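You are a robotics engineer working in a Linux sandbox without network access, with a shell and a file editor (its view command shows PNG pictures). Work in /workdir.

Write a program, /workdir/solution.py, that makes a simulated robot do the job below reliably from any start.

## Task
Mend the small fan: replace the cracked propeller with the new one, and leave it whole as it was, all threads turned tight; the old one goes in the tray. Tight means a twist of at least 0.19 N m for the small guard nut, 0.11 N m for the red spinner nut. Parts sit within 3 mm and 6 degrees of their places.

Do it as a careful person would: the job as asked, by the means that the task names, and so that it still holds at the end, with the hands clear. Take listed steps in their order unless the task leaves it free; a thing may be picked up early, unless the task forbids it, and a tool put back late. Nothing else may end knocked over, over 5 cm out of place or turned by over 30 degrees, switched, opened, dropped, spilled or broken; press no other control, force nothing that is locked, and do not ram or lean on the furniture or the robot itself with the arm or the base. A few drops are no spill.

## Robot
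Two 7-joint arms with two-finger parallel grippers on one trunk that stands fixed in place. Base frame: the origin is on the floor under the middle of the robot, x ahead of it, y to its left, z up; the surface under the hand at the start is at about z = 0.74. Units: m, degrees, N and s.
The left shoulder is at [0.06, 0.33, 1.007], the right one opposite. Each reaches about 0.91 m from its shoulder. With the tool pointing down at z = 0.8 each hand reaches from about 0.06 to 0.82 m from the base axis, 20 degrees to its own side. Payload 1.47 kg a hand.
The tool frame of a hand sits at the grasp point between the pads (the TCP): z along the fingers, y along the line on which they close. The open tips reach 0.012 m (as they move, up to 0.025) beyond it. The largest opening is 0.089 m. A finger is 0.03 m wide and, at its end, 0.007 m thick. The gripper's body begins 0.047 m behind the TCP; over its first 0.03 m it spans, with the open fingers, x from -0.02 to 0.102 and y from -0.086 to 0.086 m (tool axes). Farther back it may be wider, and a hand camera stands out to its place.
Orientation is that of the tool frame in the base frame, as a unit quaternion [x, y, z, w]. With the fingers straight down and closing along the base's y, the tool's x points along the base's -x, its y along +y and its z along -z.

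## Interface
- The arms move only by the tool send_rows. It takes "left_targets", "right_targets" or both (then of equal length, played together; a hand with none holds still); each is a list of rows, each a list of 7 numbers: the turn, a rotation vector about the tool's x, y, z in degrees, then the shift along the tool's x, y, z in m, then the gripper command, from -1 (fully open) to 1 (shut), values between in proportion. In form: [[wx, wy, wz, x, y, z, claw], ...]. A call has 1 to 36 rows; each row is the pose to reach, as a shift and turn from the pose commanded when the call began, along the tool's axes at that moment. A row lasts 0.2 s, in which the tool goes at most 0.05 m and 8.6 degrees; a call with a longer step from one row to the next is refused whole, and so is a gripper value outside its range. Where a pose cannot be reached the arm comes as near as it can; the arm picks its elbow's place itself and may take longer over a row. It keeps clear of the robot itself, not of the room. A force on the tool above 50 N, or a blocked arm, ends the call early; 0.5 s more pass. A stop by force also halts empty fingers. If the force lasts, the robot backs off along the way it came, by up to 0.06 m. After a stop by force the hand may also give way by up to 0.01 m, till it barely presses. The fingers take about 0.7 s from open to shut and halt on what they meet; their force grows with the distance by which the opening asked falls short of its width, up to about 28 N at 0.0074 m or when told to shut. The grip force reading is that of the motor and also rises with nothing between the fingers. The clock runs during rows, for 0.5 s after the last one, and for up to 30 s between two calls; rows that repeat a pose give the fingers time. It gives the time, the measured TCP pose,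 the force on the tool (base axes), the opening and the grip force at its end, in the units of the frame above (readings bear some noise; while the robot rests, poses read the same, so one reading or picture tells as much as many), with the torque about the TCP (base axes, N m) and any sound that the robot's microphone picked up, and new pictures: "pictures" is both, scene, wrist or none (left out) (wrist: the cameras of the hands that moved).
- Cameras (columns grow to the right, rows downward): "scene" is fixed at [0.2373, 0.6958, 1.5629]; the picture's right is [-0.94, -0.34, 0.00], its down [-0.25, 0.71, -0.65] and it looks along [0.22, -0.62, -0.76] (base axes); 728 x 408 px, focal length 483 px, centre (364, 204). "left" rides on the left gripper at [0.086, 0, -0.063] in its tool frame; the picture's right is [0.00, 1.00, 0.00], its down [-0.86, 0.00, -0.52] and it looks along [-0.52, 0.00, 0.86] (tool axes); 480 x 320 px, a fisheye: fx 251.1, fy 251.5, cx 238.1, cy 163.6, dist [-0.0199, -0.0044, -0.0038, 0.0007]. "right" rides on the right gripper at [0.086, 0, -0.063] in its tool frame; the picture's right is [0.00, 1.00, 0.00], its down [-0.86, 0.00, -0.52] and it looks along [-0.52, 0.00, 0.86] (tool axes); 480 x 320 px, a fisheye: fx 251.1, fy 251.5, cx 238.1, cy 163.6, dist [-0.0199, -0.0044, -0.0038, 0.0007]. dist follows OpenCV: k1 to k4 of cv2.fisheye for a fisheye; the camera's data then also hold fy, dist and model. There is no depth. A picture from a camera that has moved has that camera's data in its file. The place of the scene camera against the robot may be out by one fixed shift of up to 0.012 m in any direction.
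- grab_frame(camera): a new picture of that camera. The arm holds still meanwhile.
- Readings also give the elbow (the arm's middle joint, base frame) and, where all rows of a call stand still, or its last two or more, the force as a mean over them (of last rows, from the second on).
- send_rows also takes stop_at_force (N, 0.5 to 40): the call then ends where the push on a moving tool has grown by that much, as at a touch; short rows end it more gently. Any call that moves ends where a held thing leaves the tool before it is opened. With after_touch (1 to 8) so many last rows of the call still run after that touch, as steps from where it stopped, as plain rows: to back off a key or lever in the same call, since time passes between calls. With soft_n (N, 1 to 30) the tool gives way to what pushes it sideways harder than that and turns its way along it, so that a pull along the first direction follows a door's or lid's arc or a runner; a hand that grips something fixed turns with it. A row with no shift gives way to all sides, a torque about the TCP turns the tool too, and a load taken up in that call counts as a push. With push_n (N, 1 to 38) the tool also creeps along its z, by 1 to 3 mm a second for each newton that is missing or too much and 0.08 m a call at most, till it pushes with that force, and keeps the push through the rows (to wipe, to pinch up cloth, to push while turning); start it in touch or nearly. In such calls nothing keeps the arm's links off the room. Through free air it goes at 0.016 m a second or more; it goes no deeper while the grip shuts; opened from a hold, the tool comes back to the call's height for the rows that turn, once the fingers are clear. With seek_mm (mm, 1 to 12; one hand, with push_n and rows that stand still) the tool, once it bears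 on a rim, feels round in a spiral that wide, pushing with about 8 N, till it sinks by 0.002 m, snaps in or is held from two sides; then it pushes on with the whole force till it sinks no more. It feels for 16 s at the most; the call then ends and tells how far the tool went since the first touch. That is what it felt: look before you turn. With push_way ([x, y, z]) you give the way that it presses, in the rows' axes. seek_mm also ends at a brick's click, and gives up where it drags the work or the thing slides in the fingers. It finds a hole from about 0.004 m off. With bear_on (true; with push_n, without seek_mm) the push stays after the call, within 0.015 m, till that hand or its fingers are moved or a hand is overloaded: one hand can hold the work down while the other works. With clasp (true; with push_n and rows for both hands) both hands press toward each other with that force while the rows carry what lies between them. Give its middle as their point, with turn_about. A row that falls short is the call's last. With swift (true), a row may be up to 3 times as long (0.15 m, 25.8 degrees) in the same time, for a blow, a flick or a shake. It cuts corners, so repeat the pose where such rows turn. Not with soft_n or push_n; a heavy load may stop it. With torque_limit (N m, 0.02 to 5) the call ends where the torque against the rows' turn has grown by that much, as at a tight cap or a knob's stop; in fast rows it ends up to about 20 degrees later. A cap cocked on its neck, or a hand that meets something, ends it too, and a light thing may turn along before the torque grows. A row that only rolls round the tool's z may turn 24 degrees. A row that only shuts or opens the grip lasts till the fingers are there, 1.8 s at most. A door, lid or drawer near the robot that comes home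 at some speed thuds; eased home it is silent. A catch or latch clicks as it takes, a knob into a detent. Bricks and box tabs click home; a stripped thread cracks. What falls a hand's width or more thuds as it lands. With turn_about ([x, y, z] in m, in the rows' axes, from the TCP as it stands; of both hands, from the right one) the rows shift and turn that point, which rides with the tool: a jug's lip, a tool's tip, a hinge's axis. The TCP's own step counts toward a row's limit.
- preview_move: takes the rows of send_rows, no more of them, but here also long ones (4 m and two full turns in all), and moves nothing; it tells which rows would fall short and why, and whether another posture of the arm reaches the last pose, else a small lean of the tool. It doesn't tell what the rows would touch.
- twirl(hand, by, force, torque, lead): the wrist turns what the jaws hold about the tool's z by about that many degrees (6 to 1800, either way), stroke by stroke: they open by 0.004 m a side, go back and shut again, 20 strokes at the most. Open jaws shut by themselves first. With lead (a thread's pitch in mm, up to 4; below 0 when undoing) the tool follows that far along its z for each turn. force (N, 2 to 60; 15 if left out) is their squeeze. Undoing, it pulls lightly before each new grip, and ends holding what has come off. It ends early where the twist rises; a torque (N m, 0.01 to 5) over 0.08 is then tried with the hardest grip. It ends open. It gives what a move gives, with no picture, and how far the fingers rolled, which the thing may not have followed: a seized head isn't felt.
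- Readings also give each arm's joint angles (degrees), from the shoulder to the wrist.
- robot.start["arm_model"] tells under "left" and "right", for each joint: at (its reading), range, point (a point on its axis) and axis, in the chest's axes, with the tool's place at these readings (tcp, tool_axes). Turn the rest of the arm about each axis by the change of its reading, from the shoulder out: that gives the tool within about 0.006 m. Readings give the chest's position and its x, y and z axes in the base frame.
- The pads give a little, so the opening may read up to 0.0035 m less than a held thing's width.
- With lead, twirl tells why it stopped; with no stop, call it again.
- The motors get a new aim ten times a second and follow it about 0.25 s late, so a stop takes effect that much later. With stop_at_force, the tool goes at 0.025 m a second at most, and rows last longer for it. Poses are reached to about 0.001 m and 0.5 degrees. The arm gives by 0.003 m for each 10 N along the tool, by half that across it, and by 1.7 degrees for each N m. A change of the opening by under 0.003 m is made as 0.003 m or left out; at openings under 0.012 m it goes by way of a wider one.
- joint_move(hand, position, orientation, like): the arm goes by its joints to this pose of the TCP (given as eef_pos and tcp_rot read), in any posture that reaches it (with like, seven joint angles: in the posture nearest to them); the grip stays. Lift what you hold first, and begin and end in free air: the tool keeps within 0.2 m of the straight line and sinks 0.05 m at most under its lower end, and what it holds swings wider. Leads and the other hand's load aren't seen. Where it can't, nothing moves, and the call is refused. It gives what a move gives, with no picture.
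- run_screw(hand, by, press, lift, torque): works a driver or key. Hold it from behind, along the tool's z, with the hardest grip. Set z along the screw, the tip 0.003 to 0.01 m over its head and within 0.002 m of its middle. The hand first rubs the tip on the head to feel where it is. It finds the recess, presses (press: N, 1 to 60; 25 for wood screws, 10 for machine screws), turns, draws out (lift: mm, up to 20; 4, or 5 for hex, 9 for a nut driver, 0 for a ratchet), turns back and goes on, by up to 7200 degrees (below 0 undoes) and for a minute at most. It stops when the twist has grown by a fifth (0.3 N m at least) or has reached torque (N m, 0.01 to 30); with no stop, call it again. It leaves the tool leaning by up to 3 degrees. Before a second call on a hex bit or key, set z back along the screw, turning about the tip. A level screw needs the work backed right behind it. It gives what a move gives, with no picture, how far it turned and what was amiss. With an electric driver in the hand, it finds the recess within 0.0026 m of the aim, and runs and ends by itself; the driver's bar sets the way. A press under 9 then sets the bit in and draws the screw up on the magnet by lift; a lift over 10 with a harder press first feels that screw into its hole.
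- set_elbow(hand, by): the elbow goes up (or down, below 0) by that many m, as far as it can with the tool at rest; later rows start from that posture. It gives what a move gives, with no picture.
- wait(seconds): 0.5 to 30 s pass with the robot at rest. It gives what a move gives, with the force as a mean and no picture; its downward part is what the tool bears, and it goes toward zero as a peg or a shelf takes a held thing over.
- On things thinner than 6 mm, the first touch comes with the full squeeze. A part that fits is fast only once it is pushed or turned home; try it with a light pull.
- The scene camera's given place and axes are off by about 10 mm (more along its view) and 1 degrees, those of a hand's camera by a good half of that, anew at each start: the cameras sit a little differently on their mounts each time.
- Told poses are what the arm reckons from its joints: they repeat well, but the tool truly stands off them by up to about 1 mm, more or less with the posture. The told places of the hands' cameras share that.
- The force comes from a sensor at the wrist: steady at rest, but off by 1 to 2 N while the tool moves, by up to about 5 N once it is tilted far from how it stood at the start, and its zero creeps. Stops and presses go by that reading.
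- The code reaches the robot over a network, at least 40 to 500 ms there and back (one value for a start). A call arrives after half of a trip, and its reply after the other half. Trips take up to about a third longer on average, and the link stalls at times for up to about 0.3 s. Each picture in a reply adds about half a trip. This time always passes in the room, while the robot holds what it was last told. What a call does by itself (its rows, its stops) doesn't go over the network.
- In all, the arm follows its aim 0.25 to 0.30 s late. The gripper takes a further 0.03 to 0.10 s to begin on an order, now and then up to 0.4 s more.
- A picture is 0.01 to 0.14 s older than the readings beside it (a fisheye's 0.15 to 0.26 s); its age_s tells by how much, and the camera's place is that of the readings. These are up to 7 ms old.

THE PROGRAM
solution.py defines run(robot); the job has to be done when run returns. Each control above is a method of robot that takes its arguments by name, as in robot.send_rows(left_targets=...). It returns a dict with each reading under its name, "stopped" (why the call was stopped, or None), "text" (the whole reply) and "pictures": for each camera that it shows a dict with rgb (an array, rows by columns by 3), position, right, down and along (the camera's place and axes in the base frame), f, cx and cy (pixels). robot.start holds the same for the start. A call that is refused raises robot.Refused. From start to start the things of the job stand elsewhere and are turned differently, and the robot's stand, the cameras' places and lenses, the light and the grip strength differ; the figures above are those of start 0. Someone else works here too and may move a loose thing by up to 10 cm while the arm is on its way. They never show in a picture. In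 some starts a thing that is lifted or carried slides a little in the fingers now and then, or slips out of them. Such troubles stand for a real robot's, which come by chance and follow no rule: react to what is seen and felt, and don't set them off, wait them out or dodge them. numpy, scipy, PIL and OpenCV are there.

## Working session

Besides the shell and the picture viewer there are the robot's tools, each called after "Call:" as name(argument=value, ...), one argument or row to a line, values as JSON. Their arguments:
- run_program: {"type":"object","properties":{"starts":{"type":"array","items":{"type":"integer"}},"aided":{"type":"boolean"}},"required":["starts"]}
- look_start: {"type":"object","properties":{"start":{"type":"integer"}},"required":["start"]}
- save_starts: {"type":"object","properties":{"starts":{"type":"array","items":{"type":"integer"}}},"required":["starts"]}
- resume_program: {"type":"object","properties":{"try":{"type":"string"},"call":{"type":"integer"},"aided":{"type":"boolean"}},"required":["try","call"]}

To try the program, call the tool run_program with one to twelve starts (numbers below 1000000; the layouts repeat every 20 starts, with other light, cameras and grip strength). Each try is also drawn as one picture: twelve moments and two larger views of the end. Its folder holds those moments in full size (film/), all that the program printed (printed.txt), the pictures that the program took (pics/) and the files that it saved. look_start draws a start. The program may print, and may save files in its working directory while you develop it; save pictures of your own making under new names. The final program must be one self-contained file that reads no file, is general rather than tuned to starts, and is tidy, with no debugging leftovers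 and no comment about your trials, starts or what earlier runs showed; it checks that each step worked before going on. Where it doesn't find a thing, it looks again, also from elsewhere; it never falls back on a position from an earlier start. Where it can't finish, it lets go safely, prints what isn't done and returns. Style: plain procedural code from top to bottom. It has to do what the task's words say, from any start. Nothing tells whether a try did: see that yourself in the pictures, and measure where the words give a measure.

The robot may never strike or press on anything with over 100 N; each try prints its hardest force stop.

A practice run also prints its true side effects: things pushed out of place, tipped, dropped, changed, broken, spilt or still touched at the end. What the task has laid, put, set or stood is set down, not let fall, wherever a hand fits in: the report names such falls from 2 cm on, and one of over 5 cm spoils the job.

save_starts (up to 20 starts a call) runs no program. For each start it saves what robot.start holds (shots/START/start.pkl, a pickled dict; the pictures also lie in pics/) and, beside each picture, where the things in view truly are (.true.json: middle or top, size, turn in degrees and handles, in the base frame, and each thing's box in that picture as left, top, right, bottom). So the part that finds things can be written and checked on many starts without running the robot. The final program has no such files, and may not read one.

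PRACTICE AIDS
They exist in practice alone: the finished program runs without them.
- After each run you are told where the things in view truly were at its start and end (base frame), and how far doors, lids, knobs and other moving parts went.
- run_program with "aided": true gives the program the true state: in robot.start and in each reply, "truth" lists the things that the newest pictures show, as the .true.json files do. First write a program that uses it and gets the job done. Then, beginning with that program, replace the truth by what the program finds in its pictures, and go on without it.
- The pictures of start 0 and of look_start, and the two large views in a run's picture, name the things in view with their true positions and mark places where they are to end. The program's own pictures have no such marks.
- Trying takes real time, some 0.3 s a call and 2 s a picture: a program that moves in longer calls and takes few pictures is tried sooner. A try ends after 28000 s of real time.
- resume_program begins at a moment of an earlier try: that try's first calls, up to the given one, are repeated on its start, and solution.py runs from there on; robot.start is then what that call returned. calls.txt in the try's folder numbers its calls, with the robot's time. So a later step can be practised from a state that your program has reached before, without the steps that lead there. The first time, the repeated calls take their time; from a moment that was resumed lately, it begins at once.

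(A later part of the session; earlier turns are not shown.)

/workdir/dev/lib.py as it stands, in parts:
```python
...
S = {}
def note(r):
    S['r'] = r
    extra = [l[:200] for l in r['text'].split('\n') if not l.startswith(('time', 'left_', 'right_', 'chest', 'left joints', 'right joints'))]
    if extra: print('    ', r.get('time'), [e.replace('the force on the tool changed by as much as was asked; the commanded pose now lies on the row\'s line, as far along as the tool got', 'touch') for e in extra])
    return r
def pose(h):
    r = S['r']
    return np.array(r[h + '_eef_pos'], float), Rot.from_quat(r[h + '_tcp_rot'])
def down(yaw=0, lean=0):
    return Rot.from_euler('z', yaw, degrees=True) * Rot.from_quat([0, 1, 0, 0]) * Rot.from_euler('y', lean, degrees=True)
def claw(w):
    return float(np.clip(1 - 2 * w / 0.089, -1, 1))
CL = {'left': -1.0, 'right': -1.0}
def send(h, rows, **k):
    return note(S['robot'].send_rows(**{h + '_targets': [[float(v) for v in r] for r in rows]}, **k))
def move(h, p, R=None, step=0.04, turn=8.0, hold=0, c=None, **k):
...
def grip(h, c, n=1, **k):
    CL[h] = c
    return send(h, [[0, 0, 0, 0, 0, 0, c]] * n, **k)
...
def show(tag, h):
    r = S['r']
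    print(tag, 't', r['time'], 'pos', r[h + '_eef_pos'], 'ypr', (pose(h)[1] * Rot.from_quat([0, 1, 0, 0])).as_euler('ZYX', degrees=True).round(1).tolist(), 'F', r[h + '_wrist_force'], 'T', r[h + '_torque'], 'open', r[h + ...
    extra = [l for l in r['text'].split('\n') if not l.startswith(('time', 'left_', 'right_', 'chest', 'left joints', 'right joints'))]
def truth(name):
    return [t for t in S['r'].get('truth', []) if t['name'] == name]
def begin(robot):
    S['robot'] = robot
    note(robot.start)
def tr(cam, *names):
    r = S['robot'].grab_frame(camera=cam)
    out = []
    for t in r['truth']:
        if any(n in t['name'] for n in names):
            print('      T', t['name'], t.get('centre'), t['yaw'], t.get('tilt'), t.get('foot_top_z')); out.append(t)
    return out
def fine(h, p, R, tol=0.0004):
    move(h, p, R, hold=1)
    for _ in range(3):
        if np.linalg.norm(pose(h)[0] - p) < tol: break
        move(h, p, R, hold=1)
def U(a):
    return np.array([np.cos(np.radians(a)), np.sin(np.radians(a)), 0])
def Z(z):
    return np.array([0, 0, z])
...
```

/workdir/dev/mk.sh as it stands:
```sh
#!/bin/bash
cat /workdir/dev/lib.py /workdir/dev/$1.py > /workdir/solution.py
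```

```bash
cd /workdir; python3 - <<'EOF'
s=open('dev/lib.py').read()
s=s.replace("'left joints', 'right joints'))]","'left joints', 'right joints', 'stops so far'))]")
s+='''
SH = {'left': np.array([0.06, 0.33, 1.007]), 'right': np.array([0.06, -0.33, 1.007])}
def span(h, p, Rr):
    z = Rr.apply([0, 0, 1]); w = p - 0.247 * z; v = w - SH[h]; v -= z * (v @ z)
    return np.linalg.norm(w - 0.076 * v / np.linalg.norm(v) - SH[h])
def unwrap(h, p, yaw):
    psi = np.degrees(np.arctan2(p[1] - SH[h][1], p[0] - SH[h][0]))
    return psi + (yaw - psi) % 360 if h == 'left' else psi - (psi - yaw) % 360
YAW = {'left': 0.0, 'right': 0.0}
def go(h, p, yaw, lean=0, hold=1, **k):
    if 'c' in k: CL[h] = k.pop('c')
    p0, R0 = pose(h)
    y0, l0, _ = (R0 * Rot.from_quat([0, 1, 0, 0])).as_euler('ZYX', degrees=True)
    y0 += 360 * round((YAW[h] - y0) / 360)
    n = int(max(1, np.ceil(np.linalg.norm(p - p0) / 0.04), np.ceil(np.hypot(yaw - y0, lean - l0) / 8)))
    way = [(p0 + (p - p0) * t, down(y0 + (yaw - y0) * t, l0 + (lean - l0) * t), y0 + (yaw - y0) * t) for t in np.arange(1, n + 1) / n]
    way += [way[-1]] * hold
    for i in range(0, len(way), 20):
        p0, R0 = pose(h)
        send(h, [[*(R0.inv() * r).as_rotvec(degrees=True), *R0.inv().apply(q - p0), CL[h]] for q, r, _ in way[i:i + 20]], **k)
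        if S['r']['stopped']:
            y1 = (pose(h)[1] * Rot.from_quat([0, 1, 0, 0])).as_euler('ZYX', degrees=True)[0]
            ym = way[i:i + 20][len(way[i:i + 20]) // 2][2]
            YAW[h] = y1 + 360 * round((ym - y1) / 360)
            return False
    YAW[h] = yaw
    return True
'''
open('dev/lib.py','w').write(s)
EOF
cat > dev/e9.py <<'EOF'
def inhand(h, name, tag):
    r = S['robot'].grab_frame(camera=h)
    p, Rr = pose(h)
    ts = [t for t in r['truth'] if name in t['name']]
    if not ts: print('  ', tag, name, 'not in view'); return
    t = min(ts, key=lambda t: np.linalg.norm(np.array(t['centre']) - p))
    print('  ', tag, name, 't', S['r']['time'], 'in tool mm', (Rr.inv().apply(np.array(t['centre']) - p) * 1000).round(1), 'relyaw', round((t['yaw'] - YAW[h]) % 360), 'tilt', t['tilt'], 'open', S['r'][h + '_opening'], 'gf', S['r'][h + '_gripper_force'])
def run(robot):
    begin(robot)
    g = truth('small front guard')[0]['centre']
    C = np.array([g[0] - 0.010, g[1], 0]); C[:2] = np.round((C[:2] - [0.005, 0.03]) / 0.05) * 0.05 + [0.005, 0.03]
    print('C', C, truth('new propeller'))
    go(L, np.array([0.35, 0.45, 1.1]), 40)
    for i, (a, yaw, yb, hole) in enumerate([(0, -180, -90, 0), (120, -60, -90, 2), (240, -300, -270, 1)]):
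        lean = next(l for l in (0, 10, 15, 20, 25, 30) if span(R, C + 0.135 * U(a) + Z(0.95), down(yaw, l)) < 0.635)
        Rr = down(yaw, lean)
        off = np.array([-0.004, 0, 0.0215 - 0.015 * np.sin(np.radians(lean))])
        P = C + 0.127 * U(a) + Z(0.881) - Rr.apply(off)
        go(R, P + Z(0.08), yaw, lean, c=claw(0.03))
        fine(R, P + Z(0.02), Rr)
        move(R, P, Rr, step=0.004, stop_at_force=4)
        grip(R, 1); show('grip lean %d' % lean, R)
        p0 = pose(R)[0]
        move(R, p0 + Z(0.025), Rr, step=0.003); inhand(R, 'black', 'pulled')
        Rb = down(yb, lean)
        H = C + [-0.16, -0.215 + 0.032 * (hole - 1), 0.763] - Rb.apply(off)
        ok = go(R, P + Z(0.075), yaw, lean) and go(R, H * [1, 1, 0] + Z(0.98), yb, lean) and go(R, H + Z(0.02), yb, lean)
        inhand(R, 'black', 'carried')
        if not ok or S['r']['right_opening'] < 0.01:
            go(R, pose(R)[0] * [1, 1, 0] + Z(1.05), YAW[R]); tr(R, 'black'); continue
        fine(R, H + Z(0.02), Rb)
        move(R, H + Z(-0.002), Rb, step=0.003, stop_at_force=5); print('   short by', round((pose(R)[0] - H)[2] * 1000, 1))
        grip(R, claw(0.03))
        go(R, H * [1, 1, 0] + Z(0.99), yb, lean)
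    tr(R, 'black')
    go(R, np.array([0.3, -0.45, 1.1]), -60, c=-1)
    go(L, C + Z(1.03), 90, c=claw(0.048)); fine(L, C + Z(0.955), down(90))
    move(L, C + Z(0.9415), down(90), step=0.004, stop_at_force=3); grip(L, 1)
    move(L, C + Z(0.955), down(90), step=0.004); inhand(L, 'front', 'lifted')
    ok = go(L, C + Z(1.01), 90) and go(L, C + [-0.12, 0.4, 1.01], 90); inhand(L, 'front', 'carried')
    ok = ok and go(L, C + Z(1.01), 90) and go(L, C + Z(0.955), 90); inhand(L, 'front', 'back')
    if ok:
        fine(L, C + Z(0.955), down(90)); move(L, C + Z(0.94), down(90), step=0.003, stop_at_force=3)
    grip(L, claw(0.055)); go(L, pose(L)[0] * [1, 1, 0] + Z(1.03), 90); tr(L, 'front')
    go(L, C + [-0.05, 0.3, 1.03], 90)
    for z in (0.95, 0.83):
        t = tr(L, 'new prop')[0]
        Hb = np.array([*t['centre'][:2], 0]) - 0.010 * U(t['yaw'])
        yaw = 60 + (t['yaw'] - 60) % 60
        go(L, Hb + Z(z), yaw)
    t2 = tr(L, 'new prop')[0]
    if np.linalg.norm(np.array(t2['centre']) - t['centre']) < 0.003:
        move(L, Hb + Z(0.7865), down(yaw), step=0.004, stop_at_force=3); grip(L, 1)
        away = (Hb - C) / np.linalg.norm(Hb - C) * 0.03
        go(L, Hb + Z(0.80), yaw); inhand(L, 'new prop', 'lifted')
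        ok = go(L, Hb + away + Z(0.81), yaw) and go(L, Hb + away + Z(1.0), yaw) and go(L, C + Z(1.0), 90); inhand(L, 'new prop', 'carried')
        ok = ok and go(L, Hb + away + Z(1.0), yaw) and go(L, Hb + away + Z(0.80), yaw); inhand(L, 'new prop', 'back')
        if ok: move(L, Hb + away + Z(0.78), down(yaw), step=0.004, stop_at_force=3)
        grip(L, claw(0.055)); go(L, pose(L)[0] * [1, 1, 0] + Z(1.03), 90); tr(L, 'new prop')
EOF
dev/mk.sh e9
```

```text
(no output)
```

Call:
run_program(
  starts=[1,2,3,4,5,6,7,8],
  aided=true,
)

```text
start 1: the program ran to its end; ended at 152 s after 97 calls; force stops 0; side effects: none; picture: runs/010_start1/film.png
truly, at the start (base frame, m): new propeller middle [0.54, 0.278, 0.757], turned -117.0 degrees; small front guard middle [0.515, 0.03, 0.9], turned -90.0 degrees; small rear guard middle [0.515, 0.03, 0.855], turned -90.0 degrees; small guard nut middle [0.505, 0.03, 0.842], turned -90.0 degrees; red spinner nut middle [0.505, 0.03, 0.9], turned -90.0 degrees; black guard pin middle [0.632, 0.03, 0.876], turned -90.0 degrees; black guard pin middle [0.441, 0.14, 0.876], turned -90.0 degrees; black guard pin middle [0.441, -0.08, 0.876], turned -90.0 degrees; cracked propeller middle [0.505, 0.02, 0.874], turned -90.0 degrees; guard scrap top [0.673, -0.242, 0.744], turned -95.0 degrees
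truly, at the end (base frame, m): new propeller middle [0.545, 0.308, 0.757], turned -116.0 degrees; small front guard middle [0.515, 0.029, 0.9], turned -90.0 degrees; small rear guard middle [0.515, 0.03, 0.855], turned -90.0 degrees; black guard pin middle [0.345, -0.218, 0.757], turned -1.0 degrees; black guard pin middle [0.345, -0.154, 0.757], turned -120.0 degrees; black guard pin middle [0.343, -0.193, 0.764], turned 3.0 degrees; cracked propeller middle [0.505, 0.02, 0.874], turned -90.0 degrees; guard scrap top [0.673, -0.242, 0.744], turned -95.0 degrees; leaflet middle [0.816, 0.281, 0.873], turned -81.0 degrees; yellow cross screwdriver middle [0.569, 0.725, 0.848], turned 83.0 degrees
 0.034], 'yaw': -117.0, 'tilt': 0, 'foot_top_z': [0.74, 0.774]}]
grip lean 10 t 13.1 pos [0.632, 0.0312, 0.9004] ypr [179.9, 10.0, -0.2] F [0.9, 2.7, 0.0] T [-0.03, 0.0, 0.03] open 0.026 gf 27.4 J7 26.1
     15.6 ['heard: pop, pop']
   pulled black t 15.6 in tool mm [-4.8  1.7 31.1] relyaw 90 tilt 1 open 0.0148 gf 27.7
   carried black t 22.4 in tool mm [-5.6 -0.2 31.9] relyaw 90 tilt 0 open 0.0148 gf 27.3
     29.1 ['stopped in row 7 (right hand): touch']
   short by 7.0
grip lean 0 t 41.0 pos [0.4394, 0.1442, 0.9025] ypr [-60.1, 0.5, 0.1] F [0.1, -0.1, -0.1] T [-0.01, 0.06, -0.02] open 0.0148 gf 27.6 J7 -76.6
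     43.5 ['heard: snap, pop']
   pulled black t 43.5 in tool mm [-5.2 -0.5 26.7] relyaw 330 tilt 0 open 0.0148 gf 27.7
   carried black t 49.6 in tool mm [-4.4  0.5 26.5] relyaw 330 tilt 1 open 0.0148 gf 27.7
     57.0 ['stopped in row 8 (right hand): touch']
   short by 0.0
grip lean 0 t 71.3 pos [0.4391, -0.0835, 0.9023] ypr [60.1, 0.1, -0.1] F [-2.0, 1.0, 0.5] T [0.02, -0.02, 0.03] open 0.0148 gf 28.7 J7 152.9
     73.8 ['heard: pop']
   pulled black t 73.8 in tool mm [-4.6 -0.5 27.2] relyaw 211 tilt 6 open 0.0148 gf 27.9
   carried black t 79.0 in tool mm [-5.8  0.1 27.1] relyaw 210 tilt 6 open 0.0148 gf 28.3
     83.3 ['stopped in row 5 (right hand): touch']
   short by 11.7
      T black guard pin [0.345, -0.218, 0.757] -1.0 0 [0.744, 0.77]
      T black guard pin [0.345, -0.154, 0.757] -120.0 0 [0.744, 0.77]
      T black guard pin [0.343, -0.193, 0.764] 3.0 90 [0.753, 0.774]
   lifted front t 106.1 in tool mm [ 0.1 -9.  42.1] relyaw 179 tilt 0 open 0.0399 gf 27.9
   carried front t 110.8 in tool mm [  0.5 -10.   41.9] relyaw 180 tilt 0 open 0.0399 gf 28.0
   back front t 115.5 in tool mm [ 0.3 -9.5 42.2] relyaw 179 tilt 0 open 0.0399 gf 28.0
     118.8 ['stopped in row 5 (left hand): touch']
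      T small front guard [0.515, 0.029, 0.9] -90.0 0 [0.87, 0.93]
      T new propeller [0.54, 0.278, 0.757] -117.0 0 [0.74, 0.774]
      T new propeller [0.54, 0.278, 0.757] -117.0 0 [0.74, 0.774]
      T new propeller [0.54, 0.278, 0.757] -117.0 0 [0.74, 0.774]
   lifted new prop t 134.0 in tool mm [ 9.7 -0.4 29.9] relyaw 180 tilt 0 open 0.0423 gf 27.7
   carried new prop t 140.5 in tool mm [ 8.6  0.2 29.5] relyaw 180 tilt 1 open 0.0423 gf 27.4
   back new prop t 146.1 in tool mm [ 9.1 -0.  29.8] relyaw 180 tilt 0 open 0.0423 gf 28.1
     148.1 ['stopped in row 5 (left hand): touch']
      T new propeller [0.545, 0.308, 0.757] -116.0 0 [0.74, 0.774]

start 2: the program ran to its end; ended at 157 s after 100 calls; force stops 0; side effects: none; picture: runs/010_start2/film.png
truly, at the start (base frame, m): new propeller middle [0.535, 0.351, 0.757], turned -134.0 degrees; small front guard middle [0.565, 0.08, 0.9], turned -90.0 degrees; small rear guard middle [0.565, 0.08, 0.855], turned -90.0 degrees; small guard nut middle [0.555, 0.08, 0.842], turned -90.0 degrees; red spinner nut middle [0.555, 0.08, 0.9], turned -90.0 degrees; black guard pin middle [0.682, 0.08, 0.876], turned -90.0 degrees; black guard pin middle [0.491, 0.19, 0.876], turned -90.0 degrees; black guard pin middle [0.491, -0.03, 0.876], turned -90.0 degrees; cracked propeller middle [0.555, 0.07, 0.874], turned -90.0 degrees; guard scrap top [0.639, -0.14, 0.744], turned -97.0 degrees
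truly, at the end (base frame, m): new propeller middle [0.533, 0.381, 0.757], turned -134.0 degrees; small front guard middle [0.564, 0.08, 0.9], turned -90.0 degrees; small rear guard middle [0.565, 0.08, 0.855], turned -90.0 degrees; black guard pin middle [0.68, 0.08, 0.883], turned -79.0 degrees; black guard pin middle [0.395, -0.103, 0.757], turned -121.0 degrees; black guard pin middle [0.394, -0.136, 0.757], turned -52.0 degrees; cracked propeller middle [0.555, 0.07, 0.874], turned -90.0 degrees; guard scrap top [0.639, -0.14, 0.744], turned -97.0 degrees; leaflet middle [0.885, 0.309, 0.873], turned -90.0 degrees; yellow cross screwdriver middle [0.619, 0.775, 0.848], turned 83.0 degrees
ose is now the measured one']
   carried black t 21.1 in tool mm [-75.8  11.1 156.9] relyaw 91 tilt 2 open 0.0 gf 22.8
     22.7 ['right hand out of reach, approached as far as the arm can: row 1 (row 1: the arm is stretched; short by 0.001 m and 3.0 degrees)']
      T black guard pin [0.682, 0.079, 0.876] -90.0 2 [0.863, 0.889]
      T black guard pin [0.492, 0.19, 0.876] -90.0 0 [0.863, 0.888]
      T black guard pin [0.491, -0.03, 0.876] -90.0 0 [0.863, 0.888]
grip lean 0 t 35.3 pos [0.4896, 0.1939, 0.9033] ypr [-60.0, 0.0, 0.0] F [0.3, 0.4, 2.5] T [-0.02, -0.04, 0.0] open 0.0148 gf 27.9 J7 -68.5
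     37.9 ['heard: pop']
   pulled black t 37.9 in tool mm [-3.7  0.2 27.7] relyaw 329 tilt 2 open 0.0148 gf 27.7
   carried black t 44.4 in tool mm [-4.  -0.1 27. ] relyaw 329 tilt 2 open 0.0148 gf 28.2
     52.1 ['stopped in row 8 (right hand): touch']
   short by 0.7
grip lean 0 t 70.4 pos [0.4896, -0.0335, 0.9032] ypr [60.1, 0.1, -0.2] F [-1.3, 0.5, 0.2] T [0.0, -0.04, 0.02] open 0.0148 gf 28.1 J7 154.9
     73.0 ['heard: pop']
   pulled black t 73.0 in tool mm [-4.6  0.5 28.1] relyaw 210 tilt 4 open 0.0148 gf 27.7
   carried black t 78.5 in tool mm [-5.  -0.3 27.9] relyaw 210 tilt 4 open 0.0148 gf 28.4
     83.2 ['stopped in row 6 (right hand): touch']
   short by 10.5
      T black guard pin [0.682, 0.08, 0.876] -90.0 1 [0.863, 0.889]
      T black guard pin [0.395, -0.103, 0.757] -121.0 0 [0.744, 0.77]
      T black guard pin [0.394, -0.136, 0.757] -52.0 0 [0.744, 0.77]
   lifted front t 105.8 in tool mm [-0.3 -8.8 42.7] relyaw 180 tilt 2 open 0.04 gf 28.2
     107.6 ['heard: pop']
   carried front t 110.9 in tool mm [ 0.3 -9.5 41.3] relyaw 179 tilt 1 open 0.04 gf 27.9
   back front t 116.0 in tool mm [ 0.7 -9.4 43.1] relyaw 179 tilt 1 open 0.04 gf 27.8
     123.0 ['stopped in row 5 (left hand): touch']
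      T small front guard [0.564, 0.08, 0.9] -90.0 0 [0.87, 0.93]
      T new propeller [0.535, 0.351, 0.757] -134.0 0 [0.74, 0.774]
      T new propeller [0.535, 0.351, 0.757] -134.0 0 [0.74, 0.774]
      T new propeller [0.535, 0.351, 0.757] -134.0 0 [0.74, 0.774]
   lifted new prop t 138.9 in tool mm [ 4.5  9.5 30.5] relyaw 120 tilt 0 open 0.0423 gf 27.7
   carried new prop t 145.0 in tool mm [ 4.5  8.8 30.1] relyaw 120 tilt 0 open 0.0423 gf 28.0
   back new prop t 150.2 in tool mm [ 4.3  9.9 30.4] relyaw 120 tilt 0 open 0.0423 gf 27.4
     152.5 ['stopped in row 6 (left hand): touch']
      T new propeller [0.533, 0.381, 0.757] -134.0 0 [0.74, 0.774]

start 3: the program ran to its end; ended at 150 s after 104 calls; force stops 0; side effects: none; picture: runs/010_start3/film.png
truly, at the start (base frame, m): new propeller middle [0.42, 0.304, 0.757], turned -153.0 degrees; small front guard middle [0.465, 0.03, 0.9], turned -90.0 degrees; small rear guard middle [0.465, 0.03, 0.855], turned -90.0 degrees; small guard nut middle [0.455, 0.03, 0.842], turned -90.0 degrees; red spinner nut middle [0.455, 0.03, 0.9], turned -90.0 degrees; black guard pin middle [0.582, 0.03, 0.876], turned -90.0 degrees; black guard pin middle [0.391, 0.14, 0.876], turned -90.0 degrees; black guard pin middle [0.392, -0.08, 0.876], turned -90.0 degrees; cracked propeller middle [0.455, 0.02, 0.874], turned -90.0 degrees; guard scrap top [0.615, -0.283, 0.744], turned -88.0 degrees
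truly, at the end (base frame, m): new propeller middle [0.418, 0.334, 0.757], turned -153.0 degrees; small front guard middle [0.465, 0.03, 0.9], turned -90.0 degrees; small rear guard middle [0.465, 0.03, 0.855], turned -90.0 degrees; red spinner nut middle [0.455, 0.03, 0.9], turned -90.0 degrees; black guard pin middle [0.295, -0.217, 0.757], turned 0.0 degrees; black guard pin middle [0.295, -0.153, 0.757], turned -121.0 degrees; black guard pin middle [0.296, -0.185, 0.757], turned -57.0 degrees; cracked propeller middle [0.455, 0.02, 0.874], turned -90.0 degrees; guard scrap top [0.615, -0.283, 0.744], turned -88.0 degrees; leaflet middle [0.715, 0.226, 0.873], turned -91.0 degrees; yellow cross screwdriver middle [0.519, 0.725, 0.848], turned 83.0 degrees
size': [0.174, 0.185, 0.034], 'yaw': -153.0, 'tilt': 0, 'foot_top_z': [0.74, 0.774]}]
grip lean 0 t 16.1 pos [0.5864, 0.0302, 0.9029] ypr [180.0, 0.0, 0.5] F [0.1, 0.4, -0.3] T [0.04, 0.0, -0.01] open 0.0151 gf 27.4 J7 23.2
     18.6 ['heard: pop']
   pulled black t 18.6 in tool mm [-4.7 -0.2 27.1] relyaw 90 tilt 2 open 0.0151 gf 28.2
   carried black t 25.0 in tool mm [-4.2 -0.3 26.8] relyaw 90 tilt 2 open 0.0151 gf 28.1
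     30.6 ['stopped in row 8 (right hand): touch']
   short by 0.4
grip lean 0 t 43.7 pos [0.3898, 0.1432, 0.9029] ypr [-60.2, 0.2, 0.0] F [-0.4, -0.4, 1.5] T [0.06, 0.02, 0.0] open 0.0148 gf 28.6 J7 -73.2
     46.1 ['heard: pop']
   pulled black t 46.1 in tool mm [-3.2  0.5 27.7] relyaw 329 tilt 2 open 0.0148 gf 27.9
   carried black t 51.7 in tool mm [-3.2  0.6 27.6] relyaw 329 tilt 2 open 0.0148 gf 28.0
     55.3 ['stopped in row 8 (right hand): touch']
   short by 0.3
grip lean 0 t 72.4 pos [0.3897, -0.0831, 0.9032] ypr [59.9, 0.1, 0.1] F [-0.9, 0.5, 2.3] T [0.03, 0.03, 0.02] open 0.0148 gf 28.4 J7 156.4
     74.9 ['heard: pop']
   pulled black t 74.9 in tool mm [-4.5 -0.6 28.1] relyaw 210 tilt 4 open 0.0148 gf 27.9
   carried black t 79.7 in tool mm [-4.1  0.4 28. ] relyaw 211 tilt 5 open 0.0148 gf 27.4
     83.5 ['stopped in row 5 (right hand): touch']
   short by 10.9
      T black guard pin [0.295, -0.217, 0.757] 0.0 0 [0.744, 0.77]
      T black guard pin [0.295, -0.153, 0.757] -121.0 0 [0.744, 0.77]
      T black guard pin [0.296, -0.185, 0.757] -57.0 0 [0.744, 0.77]
   lifted front t 105.0 in tool mm [ -0.3 -10.3  41.3] relyaw 180 tilt 0 open 0.04 gf 27.8
   carried front t 109.6 in tool mm [-0.1 -9.6 41.9] relyaw 180 tilt 0 open 0.04 gf 27.9
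   back front t 114.1 in tool mm [  0.1 -10.6  46.5] relyaw 180 tilt 0 open 0.04 gf 27.8
     120.1 ['stopped in row 6 (left hand): touch']
      T small front guard [0.465, 0.03, 0.9] -90.0 0 [0.87, 0.93]
      T new propeller [0.42, 0.304, 0.757] -153.0 0 [0.74, 0.774]
      T new propeller [0.42, 0.304, 0.757] -153.0 0 [0.74, 0.774]
      T new propeller [0.42, 0.304, 0.757] -153.0 0 [0.74, 0.774]
   lifted new prop t 134.4 in tool mm [ 4.8  7.8 30. ] relyaw 120 tilt 0 open 0.0424 gf 27.9
   carried new prop t 139.9 in tool mm [ 4.8  8.2 29.2] relyaw 120 tilt 0 open 0.0424 gf 27.2
   back new prop t 144.6 in tool mm [ 4.6  8.7 30.7] relyaw 120 tilt 0 open 0.0424 gf 27.9
     146.4 ['stopped in row 5 (left hand): touch']
      T new propeller [0.418, 0.334, 0.757] -153.0 0 [0.74, 0.774]

start 4: the program ran to its end; ended at 198 s after 106 calls; force stops 0; side effects: none; picture: runs/010_start4/film.png
truly, at the start (base frame, m): new propeller middle [0.576, 0.21, 0.757], turned -21.0 degrees; small front guard middle [0.565, -0.07, 0.9], turned -90.0 degrees; small rear guard middle [0.565, -0.07, 0.855], turned -90.0 degrees; small guard nut middle [0.555, -0.07, 0.842], turned -90.0 degrees; red spinner nut middle [0.555, -0.07, 0.9], turned -90.0 degrees; black guard pin middle [0.682, -0.07, 0.876], turned -90.0 degrees; black guard pin middle [0.491, 0.04, 0.876], turned -90.0 degrees; black guard pin middle [0.492, -0.18, 0.876], turned -90.0 degrees; cracked propeller middle [0.555, -0.08, 0.874], turned -90.0 degrees; guard scrap top [0.722, -0.399, 0.744], turned -96.0 degrees
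truly, at the end (base frame, m): new propeller middle [0.577, 0.239, 0.757], turned -21.0 degrees; small front guard middle [0.564, -0.07, 0.9], turned -90.0 degrees; small rear guard middle [0.565, -0.07, 0.855], turned -90.0 degrees; small guard nut middle [0.555, -0.07, 0.842], turned -90.0 degrees; black guard pin middle [0.395, -0.317, 0.757], turned 0.0 degrees; black guard pin middle [0.396, -0.252, 0.757], turned -120.0 degrees; black guard pin middle [0.396, -0.285, 0.757], turned -60.0 degrees; cracked propeller middle [0.555, -0.08, 0.874], turned -90.0 degrees; guard scrap top [0.722, -0.399, 0.744], turned -96.0 degrees; leaflet middle [0.884, 0.076, 0.873], turned -89.0 degrees; yellow cross screwdriver middle [0.619, 0.625, 0.848], turned 83.0 degrees
size': [0.174, 0.185, 0.034], 'yaw': -21.0, 'tilt': 0, 'foot_top_z': [0.74, 0.774]}]
grip lean 0 t 19.7 pos [0.6866, -0.0699, 0.9024] ypr [-179.8, 0.1, -0.2] F [-0.1, -0.4, 0.1] T [-0.02, -0.01, 0.0] open 0.0147 gf 28.2 J7 9.7
     22.5 ['heard: pop']
   pulled black t 22.5 in tool mm [-4.5 -0.1 27.3] relyaw 90 tilt 0 open 0.0147 gf 28.0
   carried black t 30.6 in tool mm [-4.4 -0.3 27. ] relyaw 90 tilt 0 open 0.0147 gf 27.5
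     39.6 ['stopped in row 8 (right hand): touch']
   short by 0.2
grip lean 0 t 57.9 pos [0.4899, 0.0431, 0.9023] ypr [-59.8, 0.2, 0.1] F [-0.8, -0.7, 0.4] T [-0.07, -0.03, 0.0] open 0.0147 gf 27.7 J7 -90.5
     60.7 ['heard: pop']
   pulled black t 60.7 in tool mm [-3.2  0.1 26.9] relyaw 330 tilt 1 open 0.0147 gf 27.7
   carried black t 68.0 in tool mm [-2.8  0.5 27.4] relyaw 330 tilt 1 open 0.0147 gf 28.0
     74.3 ['stopped in row 8 (right hand): touch']
   short by 0.1
grip lean 0 t 95.1 pos [0.4891, -0.1835, 0.9034] ypr [60.1, 0.1, -0.1] F [-0.3, 0.3, 0.3] T [-0.04, -0.06, 0.01] open 0.0147 gf 27.9 J7 138.5
     97.9 ['heard: pop']
   pulled black t 97.9 in tool mm [-4.7  0.1 27.9] relyaw 210 tilt 3 open 0.0147 gf 27.6
   carried black t 104.3 in tool mm [-5.2 -0.3 28.5] relyaw 210 tilt 3 open 0.0147 gf 27.9
     113.3 ['stopped in row 8 (right hand): touch']
   short by 1.4
      T black guard pin [0.395, -0.317, 0.757] 0.0 0 [0.744, 0.77]
      T black guard pin [0.396, -0.252, 0.757] -120.0 0 [0.744, 0.77]
      T black guard pin [0.396, -0.285, 0.757] -60.0 0 [0.744, 0.77]
   lifted front t 137.8 in tool mm [ 0.2 -9.2 41.5] relyaw 180 tilt 0 open 0.04 gf 27.9
   carried front t 143.4 in tool mm [ 0.3 -9.9 42.2] relyaw 180 tilt 1 open 0.04 gf 27.4
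   back front t 149.2 in tool mm [-0.2 -8.9 41.8] relyaw 180 tilt 0 open 0.04 gf 27.9
     157.8 ['stopped in row 6 (left hand): touch']
      T small front guard [0.564, -0.07, 0.9] -90.0 0 [0.87, 0.93]
      T new propeller [0.576, 0.21, 0.757] -21.0 0 [0.74, 0.774]
      T new propeller [0.576, 0.21, 0.757] -21.0 0 [0.74, 0.774]
      T new propeller [0.576, 0.21, 0.757] -21.0 0 [0.74, 0.774]
   lifted new prop t 177.1 in tool mm [ 4.8 -8.6 30. ] relyaw 239 tilt 1 open 0.0423 gf 28.3
   carried new prop t 184.5 in tool mm [ 3.7 -7.8 29.3] relyaw 239 tilt 0 open 0.0423 gf 27.5
   back new prop t 190.4 in tool mm [ 5.1 -8.3 29.7] relyaw 239 tilt 0 open 0.0423 gf 27.5
     193.2 ['stopped in row 6 (left hand): touch']
      T new propeller [0.577, 0.239, 0.757] -21.0 0 [0.74, 0.774]

start 5: the program ran to its end; ended at 165 s after 108 calls; force stops 0; side effects: none; picture: runs/010_start5/film.png
truly, at the start (base frame, m): new propeller middle [0.587, 0.399, 0.757], turned -84.0 degrees; small front guard middle [0.565, 0.03, 0.9], turned -90.0 degrees; small rear guard middle [0.565, 0.03, 0.855], turned -90.0 degrees; red spinner nut middle [0.555, 0.03, 0.9], turned -90.0 degrees; black guard pin middle [0.682, 0.03, 0.876], turned -90.0 degrees; black guard pin middle [0.491, 0.14, 0.876], turned -90.0 degrees; black guard pin middle [0.491, -0.08, 0.876], turned -90.0 degrees; cracked propeller middle [0.555, 0.02, 0.874], turned -90.0 degrees; guard scrap top [0.6, -0.248, 0.744], turned -93.0 degrees
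truly, at the end (base frame, m): new propeller middle [0.589, 0.43, 0.757], turned -85.0 degrees; small front guard middle [0.565, 0.03, 0.9], turned -89.0 degrees; small rear guard middle [0.565, 0.03, 0.855], turned -89.0 degrees; black guard pin middle [0.395, -0.217, 0.757], turned -5.0 degrees; black guard pin middle [0.396, -0.153, 0.757], turned -120.0 degrees; black guard pin middle [0.396, -0.184, 0.757], turned -56.0 degrees; cracked propeller middle [0.555, 0.02, 0.874], turned -90.0 degrees; guard scrap top [0.6, -0.248, 0.744], turned -93.0 degrees; yellow cross screwdriver middle [0.619, 0.725, 0.848], turned 83.0 degrees; rubber cord bush middle [0.485, 0.72, 0.755], turned -90.0 degrees; pointer dial middle [0.565, 0.79, 0.751], turned -60.0 degrees
[0.587, 0.399, 0.757], 'size': [0.174, 0.185, 0.034], 'yaw': -84.0, 'tilt': 0, 'foot_top_z': [0.74, 0.774]}]
grip lean 15 t 16.7 pos [0.6811, 0.0291, 0.8989] ypr [-179.9, 14.8, -0.3] F [-1.2, -1.8, 0.5] T [-0.11, -0.02, 0.09] open 0.0261 gf 28.5 J7 26.5
     19.3 ['heard: pop, pop']
   pulled black t 19.3 in tool mm [-6.3 -1.  32.4] relyaw 90 tilt 1 open 0.0148 gf 28.1
   carried black t 26.2 in tool mm [-5.8  0.1 32.3] relyaw 91 tilt 1 open 0.0148 gf 28.0
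     31.0 ['stopped in row 2 (right hand): touch']
   short by 19.8
grip lean 0 t 44.9 pos [0.4893, 0.1435, 0.9022] ypr [-60.1, 0.1, -0.1] F [0.3, 0.2, 0.4] T [-0.01, 0.05, 0.01] open 0.0148 gf 28.2 J7 -76.8
     47.5 ['heard: snap, pop']
   pulled black t 47.5 in tool mm [-4.1  0.3 26.4] relyaw 331 tilt 0 open 0.0148 gf 28.1
   carried black t 53.5 in tool mm [-3.7  0.6 27.2] relyaw 331 tilt 0 open 0.0148 gf 27.7
   short by -0.3
grip lean 0 t 78.9 pos [0.4903, -0.0844, 0.9029] ypr [59.9, -0.1, -0.2] F [2.3, -0.8, 0.8] T [-0.06, -0.06, -0.01] open 0.0148 gf 28.0 J7 148.3
     81.4 ['heard: pop']
   pulled black t 81.4 in tool mm [-4.2  0.3 27.7] relyaw 211 tilt 2 open 0.0148 gf 28.0
   carried black t 86.6 in tool mm [-4.4 -0.5 26.9] relyaw 211 tilt 2 open 0.0148 gf 28.4
     92.1 ['stopped in row 6 (right hand): touch']
   short by 10.2
      T black guard pin [0.395, -0.217, 0.757] -5.0 0 [0.744, 0.77]
      T black guard pin [0.396, -0.153, 0.757] -120.0 0 [0.744, 0.77]
      T black guard pin [0.396, -0.184, 0.757] -56.0 0 [0.744, 0.77]
   lifted front t 115.2 in tool mm [-0.9 -9.9 41.2] relyaw 181 tilt 1 open 0.0402 gf 28.3
   carried front t 119.9 in tool mm [ -0.2 -10.   41.6] relyaw 181 tilt 0 open 0.0402 gf 27.8
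   back front t 124.6 in tool mm [-1.  -9.7 42.2] relyaw 181 tilt 0 open 0.0402 gf 27.5
     131.6 ['stopped in row 6 (left hand): touch']
      T small front guard [0.565, 0.03, 0.9] -89.0 0 [0.87, 0.93]
      T new propeller [0.587, 0.399, 0.757] -84.0 0 [0.74, 0.774]
      T new propeller [0.587, 0.399, 0.757] -84.0 0 [0.74, 0.774]
      T new propeller [0.587, 0.399, 0.757] -84.0 0 [0.74, 0.774]
   lifted new prop t 147.0 in tool mm [ 9.8 -0.3 30. ] relyaw 179 tilt 0 open 0.0425 gf 27.9
   carried new prop t 153.6 in tool mm [ 9.   0.4 30.3] relyaw 180 tilt 0 open 0.0425 gf 27.3
   back new prop t 159.1 in tool mm [ 8.9 -0.2 29.5] relyaw 180 tilt 0 open 0.0425 gf 27.2
     161.1 ['stopped in row 5 (left hand): touch']
      T new propeller [0.589, 0.43, 0.757] -85.0 0 [0.74, 0.774]

start 6: the program ran to its end; ended at 154 s after 106 calls; force stops 0; side effects: none; picture: runs/010_start6/film.png
truly, at the start (base frame, m): new propeller middle [0.511, 0.295, 0.757], turned -5.0 degrees; small front guard middle [0.515, -0.02, 0.9], turned -90.0 degrees; small rear guard middle [0.515, -0.02, 0.855], turned -90.0 degrees; small guard nut middle [0.505, -0.02, 0.842], turned -90.0 degrees; red spinner nut middle [0.505, -0.02, 0.9], turned -90.0 degrees; black guard pin middle [0.632, -0.02, 0.876], turned -90.0 degrees; black guard pin middle [0.441, 0.09, 0.876], turned -90.0 degrees; black guard pin middle [0.442, -0.13, 0.876], turned -90.0 degrees; cracked propeller middle [0.505, -0.03, 0.874], turned -90.0 degrees; guard scrap top [0.484, -0.395, 0.744], turned -124.0 degrees
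truly, at the end (base frame, m): new propeller middle [0.511, 0.324, 0.757], turned -5.0 degrees; small front guard middle [0.515, -0.019, 0.9], turned -90.0 degrees; small rear guard middle [0.515, -0.02, 0.855], turned -90.0 degrees; small guard nut middle [0.505, -0.02, 0.842], turned -90.0 degrees; black guard pin middle [0.346, -0.267, 0.757], turned 21.0 degrees; black guard pin middle [0.346, -0.203, 0.757], turned -126.0 degrees; black guard pin middle [0.345, -0.235, 0.757], turned -60.0 degrees; cracked propeller middle [0.505, -0.03, 0.874], turned -90.0 degrees; guard scrap top [0.484, -0.395, 0.744], turned -124.0 degrees; yellow cross screwdriver middle [0.569, 0.675, 0.848], turned 83.0 degrees; leaflet middle [0.817, 0.174, 0.873], turned -84.0 degrees; tray middle [0.484, -0.395, 0.755], turned -124.0 degrees; rubber cord bush middle [0.435, 0.67, 0.755], turned -90.0 degrees
: 'new propeller', 'centre': [0.511, 0.295, 0.757], 'size': [0.174, 0.185, 0.034], 'yaw': -5.0, 'tilt': 0, 'foot_top_z': [0.74, 0.774]}]
grip lean 0 t 15.7 pos [0.6359, -0.0197, 0.9031] ypr [-180.0, -0.3, -0.3] F [0.2, -0.5, 0.0] T [-0.02, 0.04, 0.0] open 0.0152 gf 28.5 J7 17.2
     18.1 ['heard: pop']
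   pulled black t 18.1 in tool mm [-3.7 -0.1 27.7] relyaw 90 tilt 1 open 0.0147 gf 27.7
   carried black t 24.7 in tool mm [-3.6  0.5 26.6] relyaw 111 tilt 1 open 0.0147 gf 28.3
     29.5 ['stopped in row 8 (right hand): touch']
   short by -0.7
grip lean 0 t 40.9 pos [0.4399, 0.0933, 0.9029] ypr [-60.3, -0.1, 0.1] F [1.6, 0.9, 1.8] T [0.02, -0.07, 0.01] open 0.0147 gf 28.1 J7 -78.8
     43.3 ['heard: pop']
   pulled black t 43.3 in tool mm [-3.2  0.4 27.6] relyaw 330 tilt 3 open 0.0152 gf 28.1
   carried black t 49.0 in tool mm [-3.4  0.4 27.3] relyaw 330 tilt 3 open 0.0152 gf 28.1
     55.0 ['stopped in row 5 (right hand): touch']
   short by 10.8
grip lean 0 t 71.9 pos [0.4393, -0.1336, 0.9029] ypr [59.7, 0.2, 0.4] F [1.5, -0.4, 0.1] T [0.0, 0.0, 0.02] open 0.0147 gf 28.4 J7 147.2
     74.3 ['heard: pop']
   pulled black t 74.3 in tool mm [-5.8 -0.2 27.6] relyaw 210 tilt 3 open 0.0147 gf 27.9
   carried black t 79.2 in tool mm [-5.3  0.  27.7] relyaw 210 tilt 3 open 0.0147 gf 28.4
     85.9 ['stopped in row 8 (right hand): touch']
   short by 0.4
      T black guard pin [0.346, -0.267, 0.757] 21.0 0 [0.744, 0.77]
      T black guard pin [0.346, -0.203, 0.757] -126.0 0 [0.744, 0.77]
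      T black guard pin [0.345, -0.235, 0.757] -60.0 0 [0.744, 0.77]
   lifted front t 108.5 in tool mm [  0.2 -10.1  41. ] relyaw 180 tilt 0 open 0.04 gf 27.2
   carried front t 113.0 in tool mm [ 0.2 -9.9 41. ] relyaw 180 tilt 0 open 0.04 gf 28.1
   back front t 117.4 in tool mm [-0.1 -9.6 41.6] relyaw 180 tilt 0 open 0.04 gf 27.3
      T small front guard [0.515, -0.019, 0.9] -90.0 0 [0.87, 0.93]
      T new propeller [0.511, 0.295, 0.757] -5.0 0 [0.74, 0.774]
      T new propeller [0.511, 0.295, 0.757] -5.0 0 [0.74, 0.774]
      T new propeller [0.511, 0.295, 0.757] -5.0 0 [0.74, 0.774]
   lifted new prop t 137.9 in tool mm [ 4.9 -9.  30.4] relyaw 240 tilt 1 open 0.0423 gf 27.9
   carried new prop t 143.6 in tool mm [ 5.3 -8.2 30.2] relyaw 240 tilt 1 open 0.0423 gf 28.2
   back new prop t 148.4 in tool mm [ 4.7 -7.7 30.1] relyaw 240 tilt 0 open 0.0423 gf 28.2
     150.4 ['stopped in row 6 (left hand): touch']
      T new propeller [0.511, 0.324, 0.757] -5.0 0 [0.74, 0.774]

start 7: the program ran to its end; ended at 142 s after 101 calls; force stops 0; side effects: none; picture: runs/010_start7/film.png
truly, at the start (base frame, m): new propeller middle [0.532, 0.327, 0.757], turned -2.0 degrees; small front guard middle [0.615, 0.03, 0.9], turned -90.0 degrees; small rear guard middle [0.615, 0.03, 0.855], turned -90.0 degrees; small guard nut middle [0.605, 0.03, 0.842], turned -90.0 degrees; red spinner nut middle [0.605, 0.03, 0.9], turned -90.0 degrees; black guard pin middle [0.732, 0.03, 0.876], turned -90.0 degrees; black guard pin middle [0.541, 0.14, 0.876], turned -90.0 degrees; black guard pin middle [0.542, -0.08, 0.876], turned -90.0 degrees; cracked propeller middle [0.605, 0.02, 0.874], turned -90.0 degrees; guard scrap top [0.666, -0.316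, 0.744], turned -116.0 degrees
truly, at the end (base frame, m): new propeller middle [0.524, 0.356, 0.757], turned -2.0 degrees; small front guard middle [0.615, 0.03, 0.9], turned -90.0 degrees; small rear guard middle [0.615, 0.03, 0.855], turned -90.0 degrees; black guard pin middle [0.728, 0.026, 0.881], turned -59.0 degrees; black guard pin middle [0.446, -0.153, 0.757], turned -120.0 degrees; black guard pin middle [0.445, -0.184, 0.757], turned -59.0 degrees; cracked propeller middle [0.605, 0.02, 0.874], turned -90.0 degrees; guard scrap top [0.666, -0.316, 0.744], turned -116.0 degrees; yellow cross screwdriver middle [0.669, 0.725, 0.848], turned 83.0 degrees
manded pose is now the measured one']
   carried black t 19.5 in tool mm [-71.1   0.4 130.5] relyaw 91 tilt 0 open 0.0 gf 22.7
     20.7 ['right hand out of reach, approached as far as the arm can: row 2 (row 2: the arm is stretched; short by 0.008 m and 8.0 degrees)']
      T black guard pin [0.732, 0.03, 0.876] -90.0 0 [0.863, 0.888]
      T black guard pin [0.542, 0.14, 0.876] -90.0 0 [0.863, 0.888]
      T black guard pin [0.541, -0.08, 0.876] -90.0 0 [0.863, 0.888]
grip lean 0 t 31.0 pos [0.54, 0.1435, 0.9027] ypr [-60.3, 0.2, 0.0] F [1.7, 1.3, 1.6] T [0.01, -0.06, 0.0] open 0.0148 gf 27.8 J7 -81.0
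     33.4 ['heard: pop']
   pulled black t 33.4 in tool mm [-3.6  0.3 27.1] relyaw 330 tilt 2 open 0.0148 gf 27.5
   carried black t 39.0 in tool mm [-3.6 -0.1 27.7] relyaw 330 tilt 2 open 0.0148 gf 27.3
     45.8 ['stopped in row 8 (right hand): touch']
   short by 0.1
grip lean 0 t 62.8 pos [0.5393, -0.0837, 0.9028] ypr [60.1, 0.1, -0.1] F [-1.5, 0.4, 0.2] T [0.01, -0.03, 0.02] open 0.0148 gf 28.2 J7 140.1
     65.2 ['heard: pop']
   pulled black t 65.2 in tool mm [-4.3 -0.4 27.5] relyaw 210 tilt 3 open 0.0148 gf 27.5
   carried black t 70.0 in tool mm [-5.1  0.6 27.6] relyaw 210 tilt 3 open 0.0148 gf 28.2
     76.8 ['stopped in row 8 (right hand): touch']
   short by 0.6
      T black guard pin [0.732, 0.03, 0.876] -90.0 0 [0.863, 0.888]
      T black guard pin [0.446, -0.153, 0.757] -120.0 0 [0.744, 0.77]
      T black guard pin [0.445, -0.184, 0.757] -59.0 0 [0.744, 0.77]
   lifted front t 97.9 in tool mm [-0.2 -9.  41.2] relyaw 179 tilt 3 open 0.0399 gf 27.9
     99.3 ['heard: pop']
   carried front t 102.3 in tool mm [ 0.5 -8.8 41.6] relyaw 180 tilt 1 open 0.0399 gf 27.4
   back front t 106.7 in tool mm [-0.2 -9.3 41.3] relyaw 179 tilt 1 open 0.0399 gf 27.6
     112.6 ['stopped in row 5 (left hand): touch']
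      T small front guard [0.615, 0.03, 0.9] -90.0 0 [0.87, 0.93]
      T new propeller [0.532, 0.327, 0.757] -2.0 0 [0.74, 0.774]
      T new propeller [0.532, 0.327, 0.757] -2.0 0 [0.74, 0.774]
      T new propeller [0.532, 0.327, 0.757] -2.0 0 [0.74, 0.774]
   lifted new prop t 126.5 in tool mm [ 4.  -8.7 29.6] relyaw 240 tilt 0 open 0.0423 gf 28.3
   carried new prop t 132.0 in tool mm [ 4.1 -8.7 29.7] relyaw 240 tilt 0 open 0.0423 gf 27.5
   back new prop t 136.5 in tool mm [ 4.4 -9.3 29.3] relyaw 240 tilt 0 open 0.0423 gf 27.4
     138.2 ['stopped in row 5 (left hand): touch']
      T new propeller [0.524, 0.356, 0.757] -2.0 0 [0.74, 0.774]

start 8: the program ran to its end; ended at 145 s after 104 calls; force stops 0; side effects: none; picture: runs/010_start8/film.png
truly, at the start (base frame, m): new propeller middle [0.499, 0.286, 0.757], turned 6.0 degrees; small front guard middle [0.565, 0.03, 0.9], turned -90.0 degrees; small rear guard middle [0.565, 0.03, 0.855], turned -90.0 degrees; small guard nut middle [0.555, 0.03, 0.842], turned -90.0 degrees; red spinner nut middle [0.555, 0.03, 0.9], turned -90.0 degrees; black guard pin middle [0.682, 0.03, 0.876], turned -90.0 degrees; black guard pin middle [0.491, 0.14, 0.876], turned -90.0 degrees; black guard pin middle [0.491, -0.08, 0.876], turned -90.0 degrees; cracked propeller middle [0.555, 0.02, 0.874], turned -90.0 degrees; guard scrap top [0.689, -0.236, 0.744], turned -85.0 degrees
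truly, at the end (base frame, m): new propeller middle [0.492, 0.316, 0.757], turned 6.0 degrees; small front guard middle [0.564, 0.03, 0.9], turned -90.0 degrees; small rear guard middle [0.565, 0.03, 0.855], turned -90.0 degrees; black guard pin middle [0.394, -0.216, 0.757], turned -41.0 degrees; black guard pin middle [0.395, -0.153, 0.757], turned -120.0 degrees; black guard pin middle [0.395, -0.185, 0.757], turned -60.0 degrees; cracked propeller middle [0.555, 0.02, 0.874], turned -90.0 degrees; guard scrap top [0.689, -0.236, 0.744], turned -85.0 degrees; leaflet middle [0.839, 0.179, 0.873], turned -92.0 degrees
0.174, 0.185, 0.034], 'yaw': 6.0, 'tilt': 0, 'foot_top_z': [0.74, 0.774]}]
grip lean 15 t 15.3 pos [0.6813, 0.0298, 0.8993] ypr [179.9, 14.9, -0.0] F [0.2, -0.1, 0.2] T [-0.02, 0.02, -0.02] open 0.0258 gf 28.0 J7 25.6
     17.7 ['heard: pop, pop']
   pulled black t 17.7 in tool mm [-7.5 -0.6 33.6] relyaw 90 tilt 1 open 0.0148 gf 27.9
   carried black t 24.0 in tool mm [-6.9 -0.2 32.7] relyaw 90 tilt 1 open 0.0148 gf 27.8
     29.1 ['stopped in row 2 (right hand): touch']
   short by 20.4
grip lean 0 t 38.6 pos [0.4897, 0.1433, 0.9023] ypr [-60.4, 0.2, 0.1] F [0.0, -0.1, 0.0] T [0.0, 0.03, -0.02] open 0.0148 gf 28.3 J7 -78.9
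     41.0 ['heard: snap, pop']
   pulled black t 41.0 in tool mm [-4.2  0.1 26.8] relyaw 331 tilt 1 open 0.0148 gf 27.7
   carried black t 46.6 in tool mm [-4.1  0.1 26.6] relyaw 330 tilt 1 open 0.0148 gf 27.8
     53.1 ['stopped in row 8 (right hand): touch']
   short by -0.4
grip lean 0 t 69.9 pos [0.49, -0.0837, 0.9032] ypr [60.0, -0.1, -0.1] F [2.2, -1.0, 0.0] T [-0.06, -0.09, 0.0] open 0.0148 gf 28.1 J7 147.2
     72.3 ['heard: pop']
   pulled black t 72.3 in tool mm [-4.6  0.4 27.7] relyaw 210 tilt 3 open 0.0148 gf 27.9
   carried black t 77.0 in tool mm [-4.7  0.1 27.4] relyaw 210 tilt 3 open 0.0148 gf 28.0
     83.5 ['stopped in row 8 (right hand): touch']
   short by 0.7
      T black guard pin [0.394, -0.216, 0.757] -41.0 0 [0.744, 0.77]
      T black guard pin [0.395, -0.153, 0.757] -120.0 0 [0.744, 0.77]
      T black guard pin [0.395, -0.185, 0.757] -60.0 0 [0.744, 0.77]
   lifted front t 103.4 in tool mm [ 0.1 -9.6 41.7] relyaw 180 tilt 0 open 0.0399 gf 27.2
   carried front t 107.7 in tool mm [ 0.6 -9.7 41.3] relyaw 180 tilt 0 open 0.0399 gf 28.3
   back front t 112.2 in tool mm [ 0.9 -9.8 41.1] relyaw 180 tilt 0 open 0.0399 gf 27.4
     117.3 ['stopped in row 6 (left hand): touch']
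      T small front guard [0.564, 0.03, 0.9] -90.0 0 [0.87, 0.93]
      T new propeller [0.499, 0.286, 0.757] 6.0 0 [0.74, 0.774]
      T new propeller [0.499, 0.286, 0.757] 6.0 0 [0.74, 0.774]
      T new propeller [0.499, 0.286, 0.757] 6.0 0 [0.74, 0.774]
   lifted new prop t 131.2 in tool mm [-5.8 -8.8 29.1] relyaw 300 tilt 1 open 0.0426 gf 27.5
   carried new prop t 136.6 in tool mm [-5.7 -8.9 29.1] relyaw 300 tilt 1 open 0.0426 gf 28.7
   back new prop t 140.9 in tool mm [-5.6 -8.8 36.7] relyaw 300 tilt 0 open 0.0426 gf 27.0
     142.3 ['stopped in row 4 (left hand): touch']
      T new propeller [0.492, 0.316, 0.757] 6.0 0 [0.74, 0.774]
```

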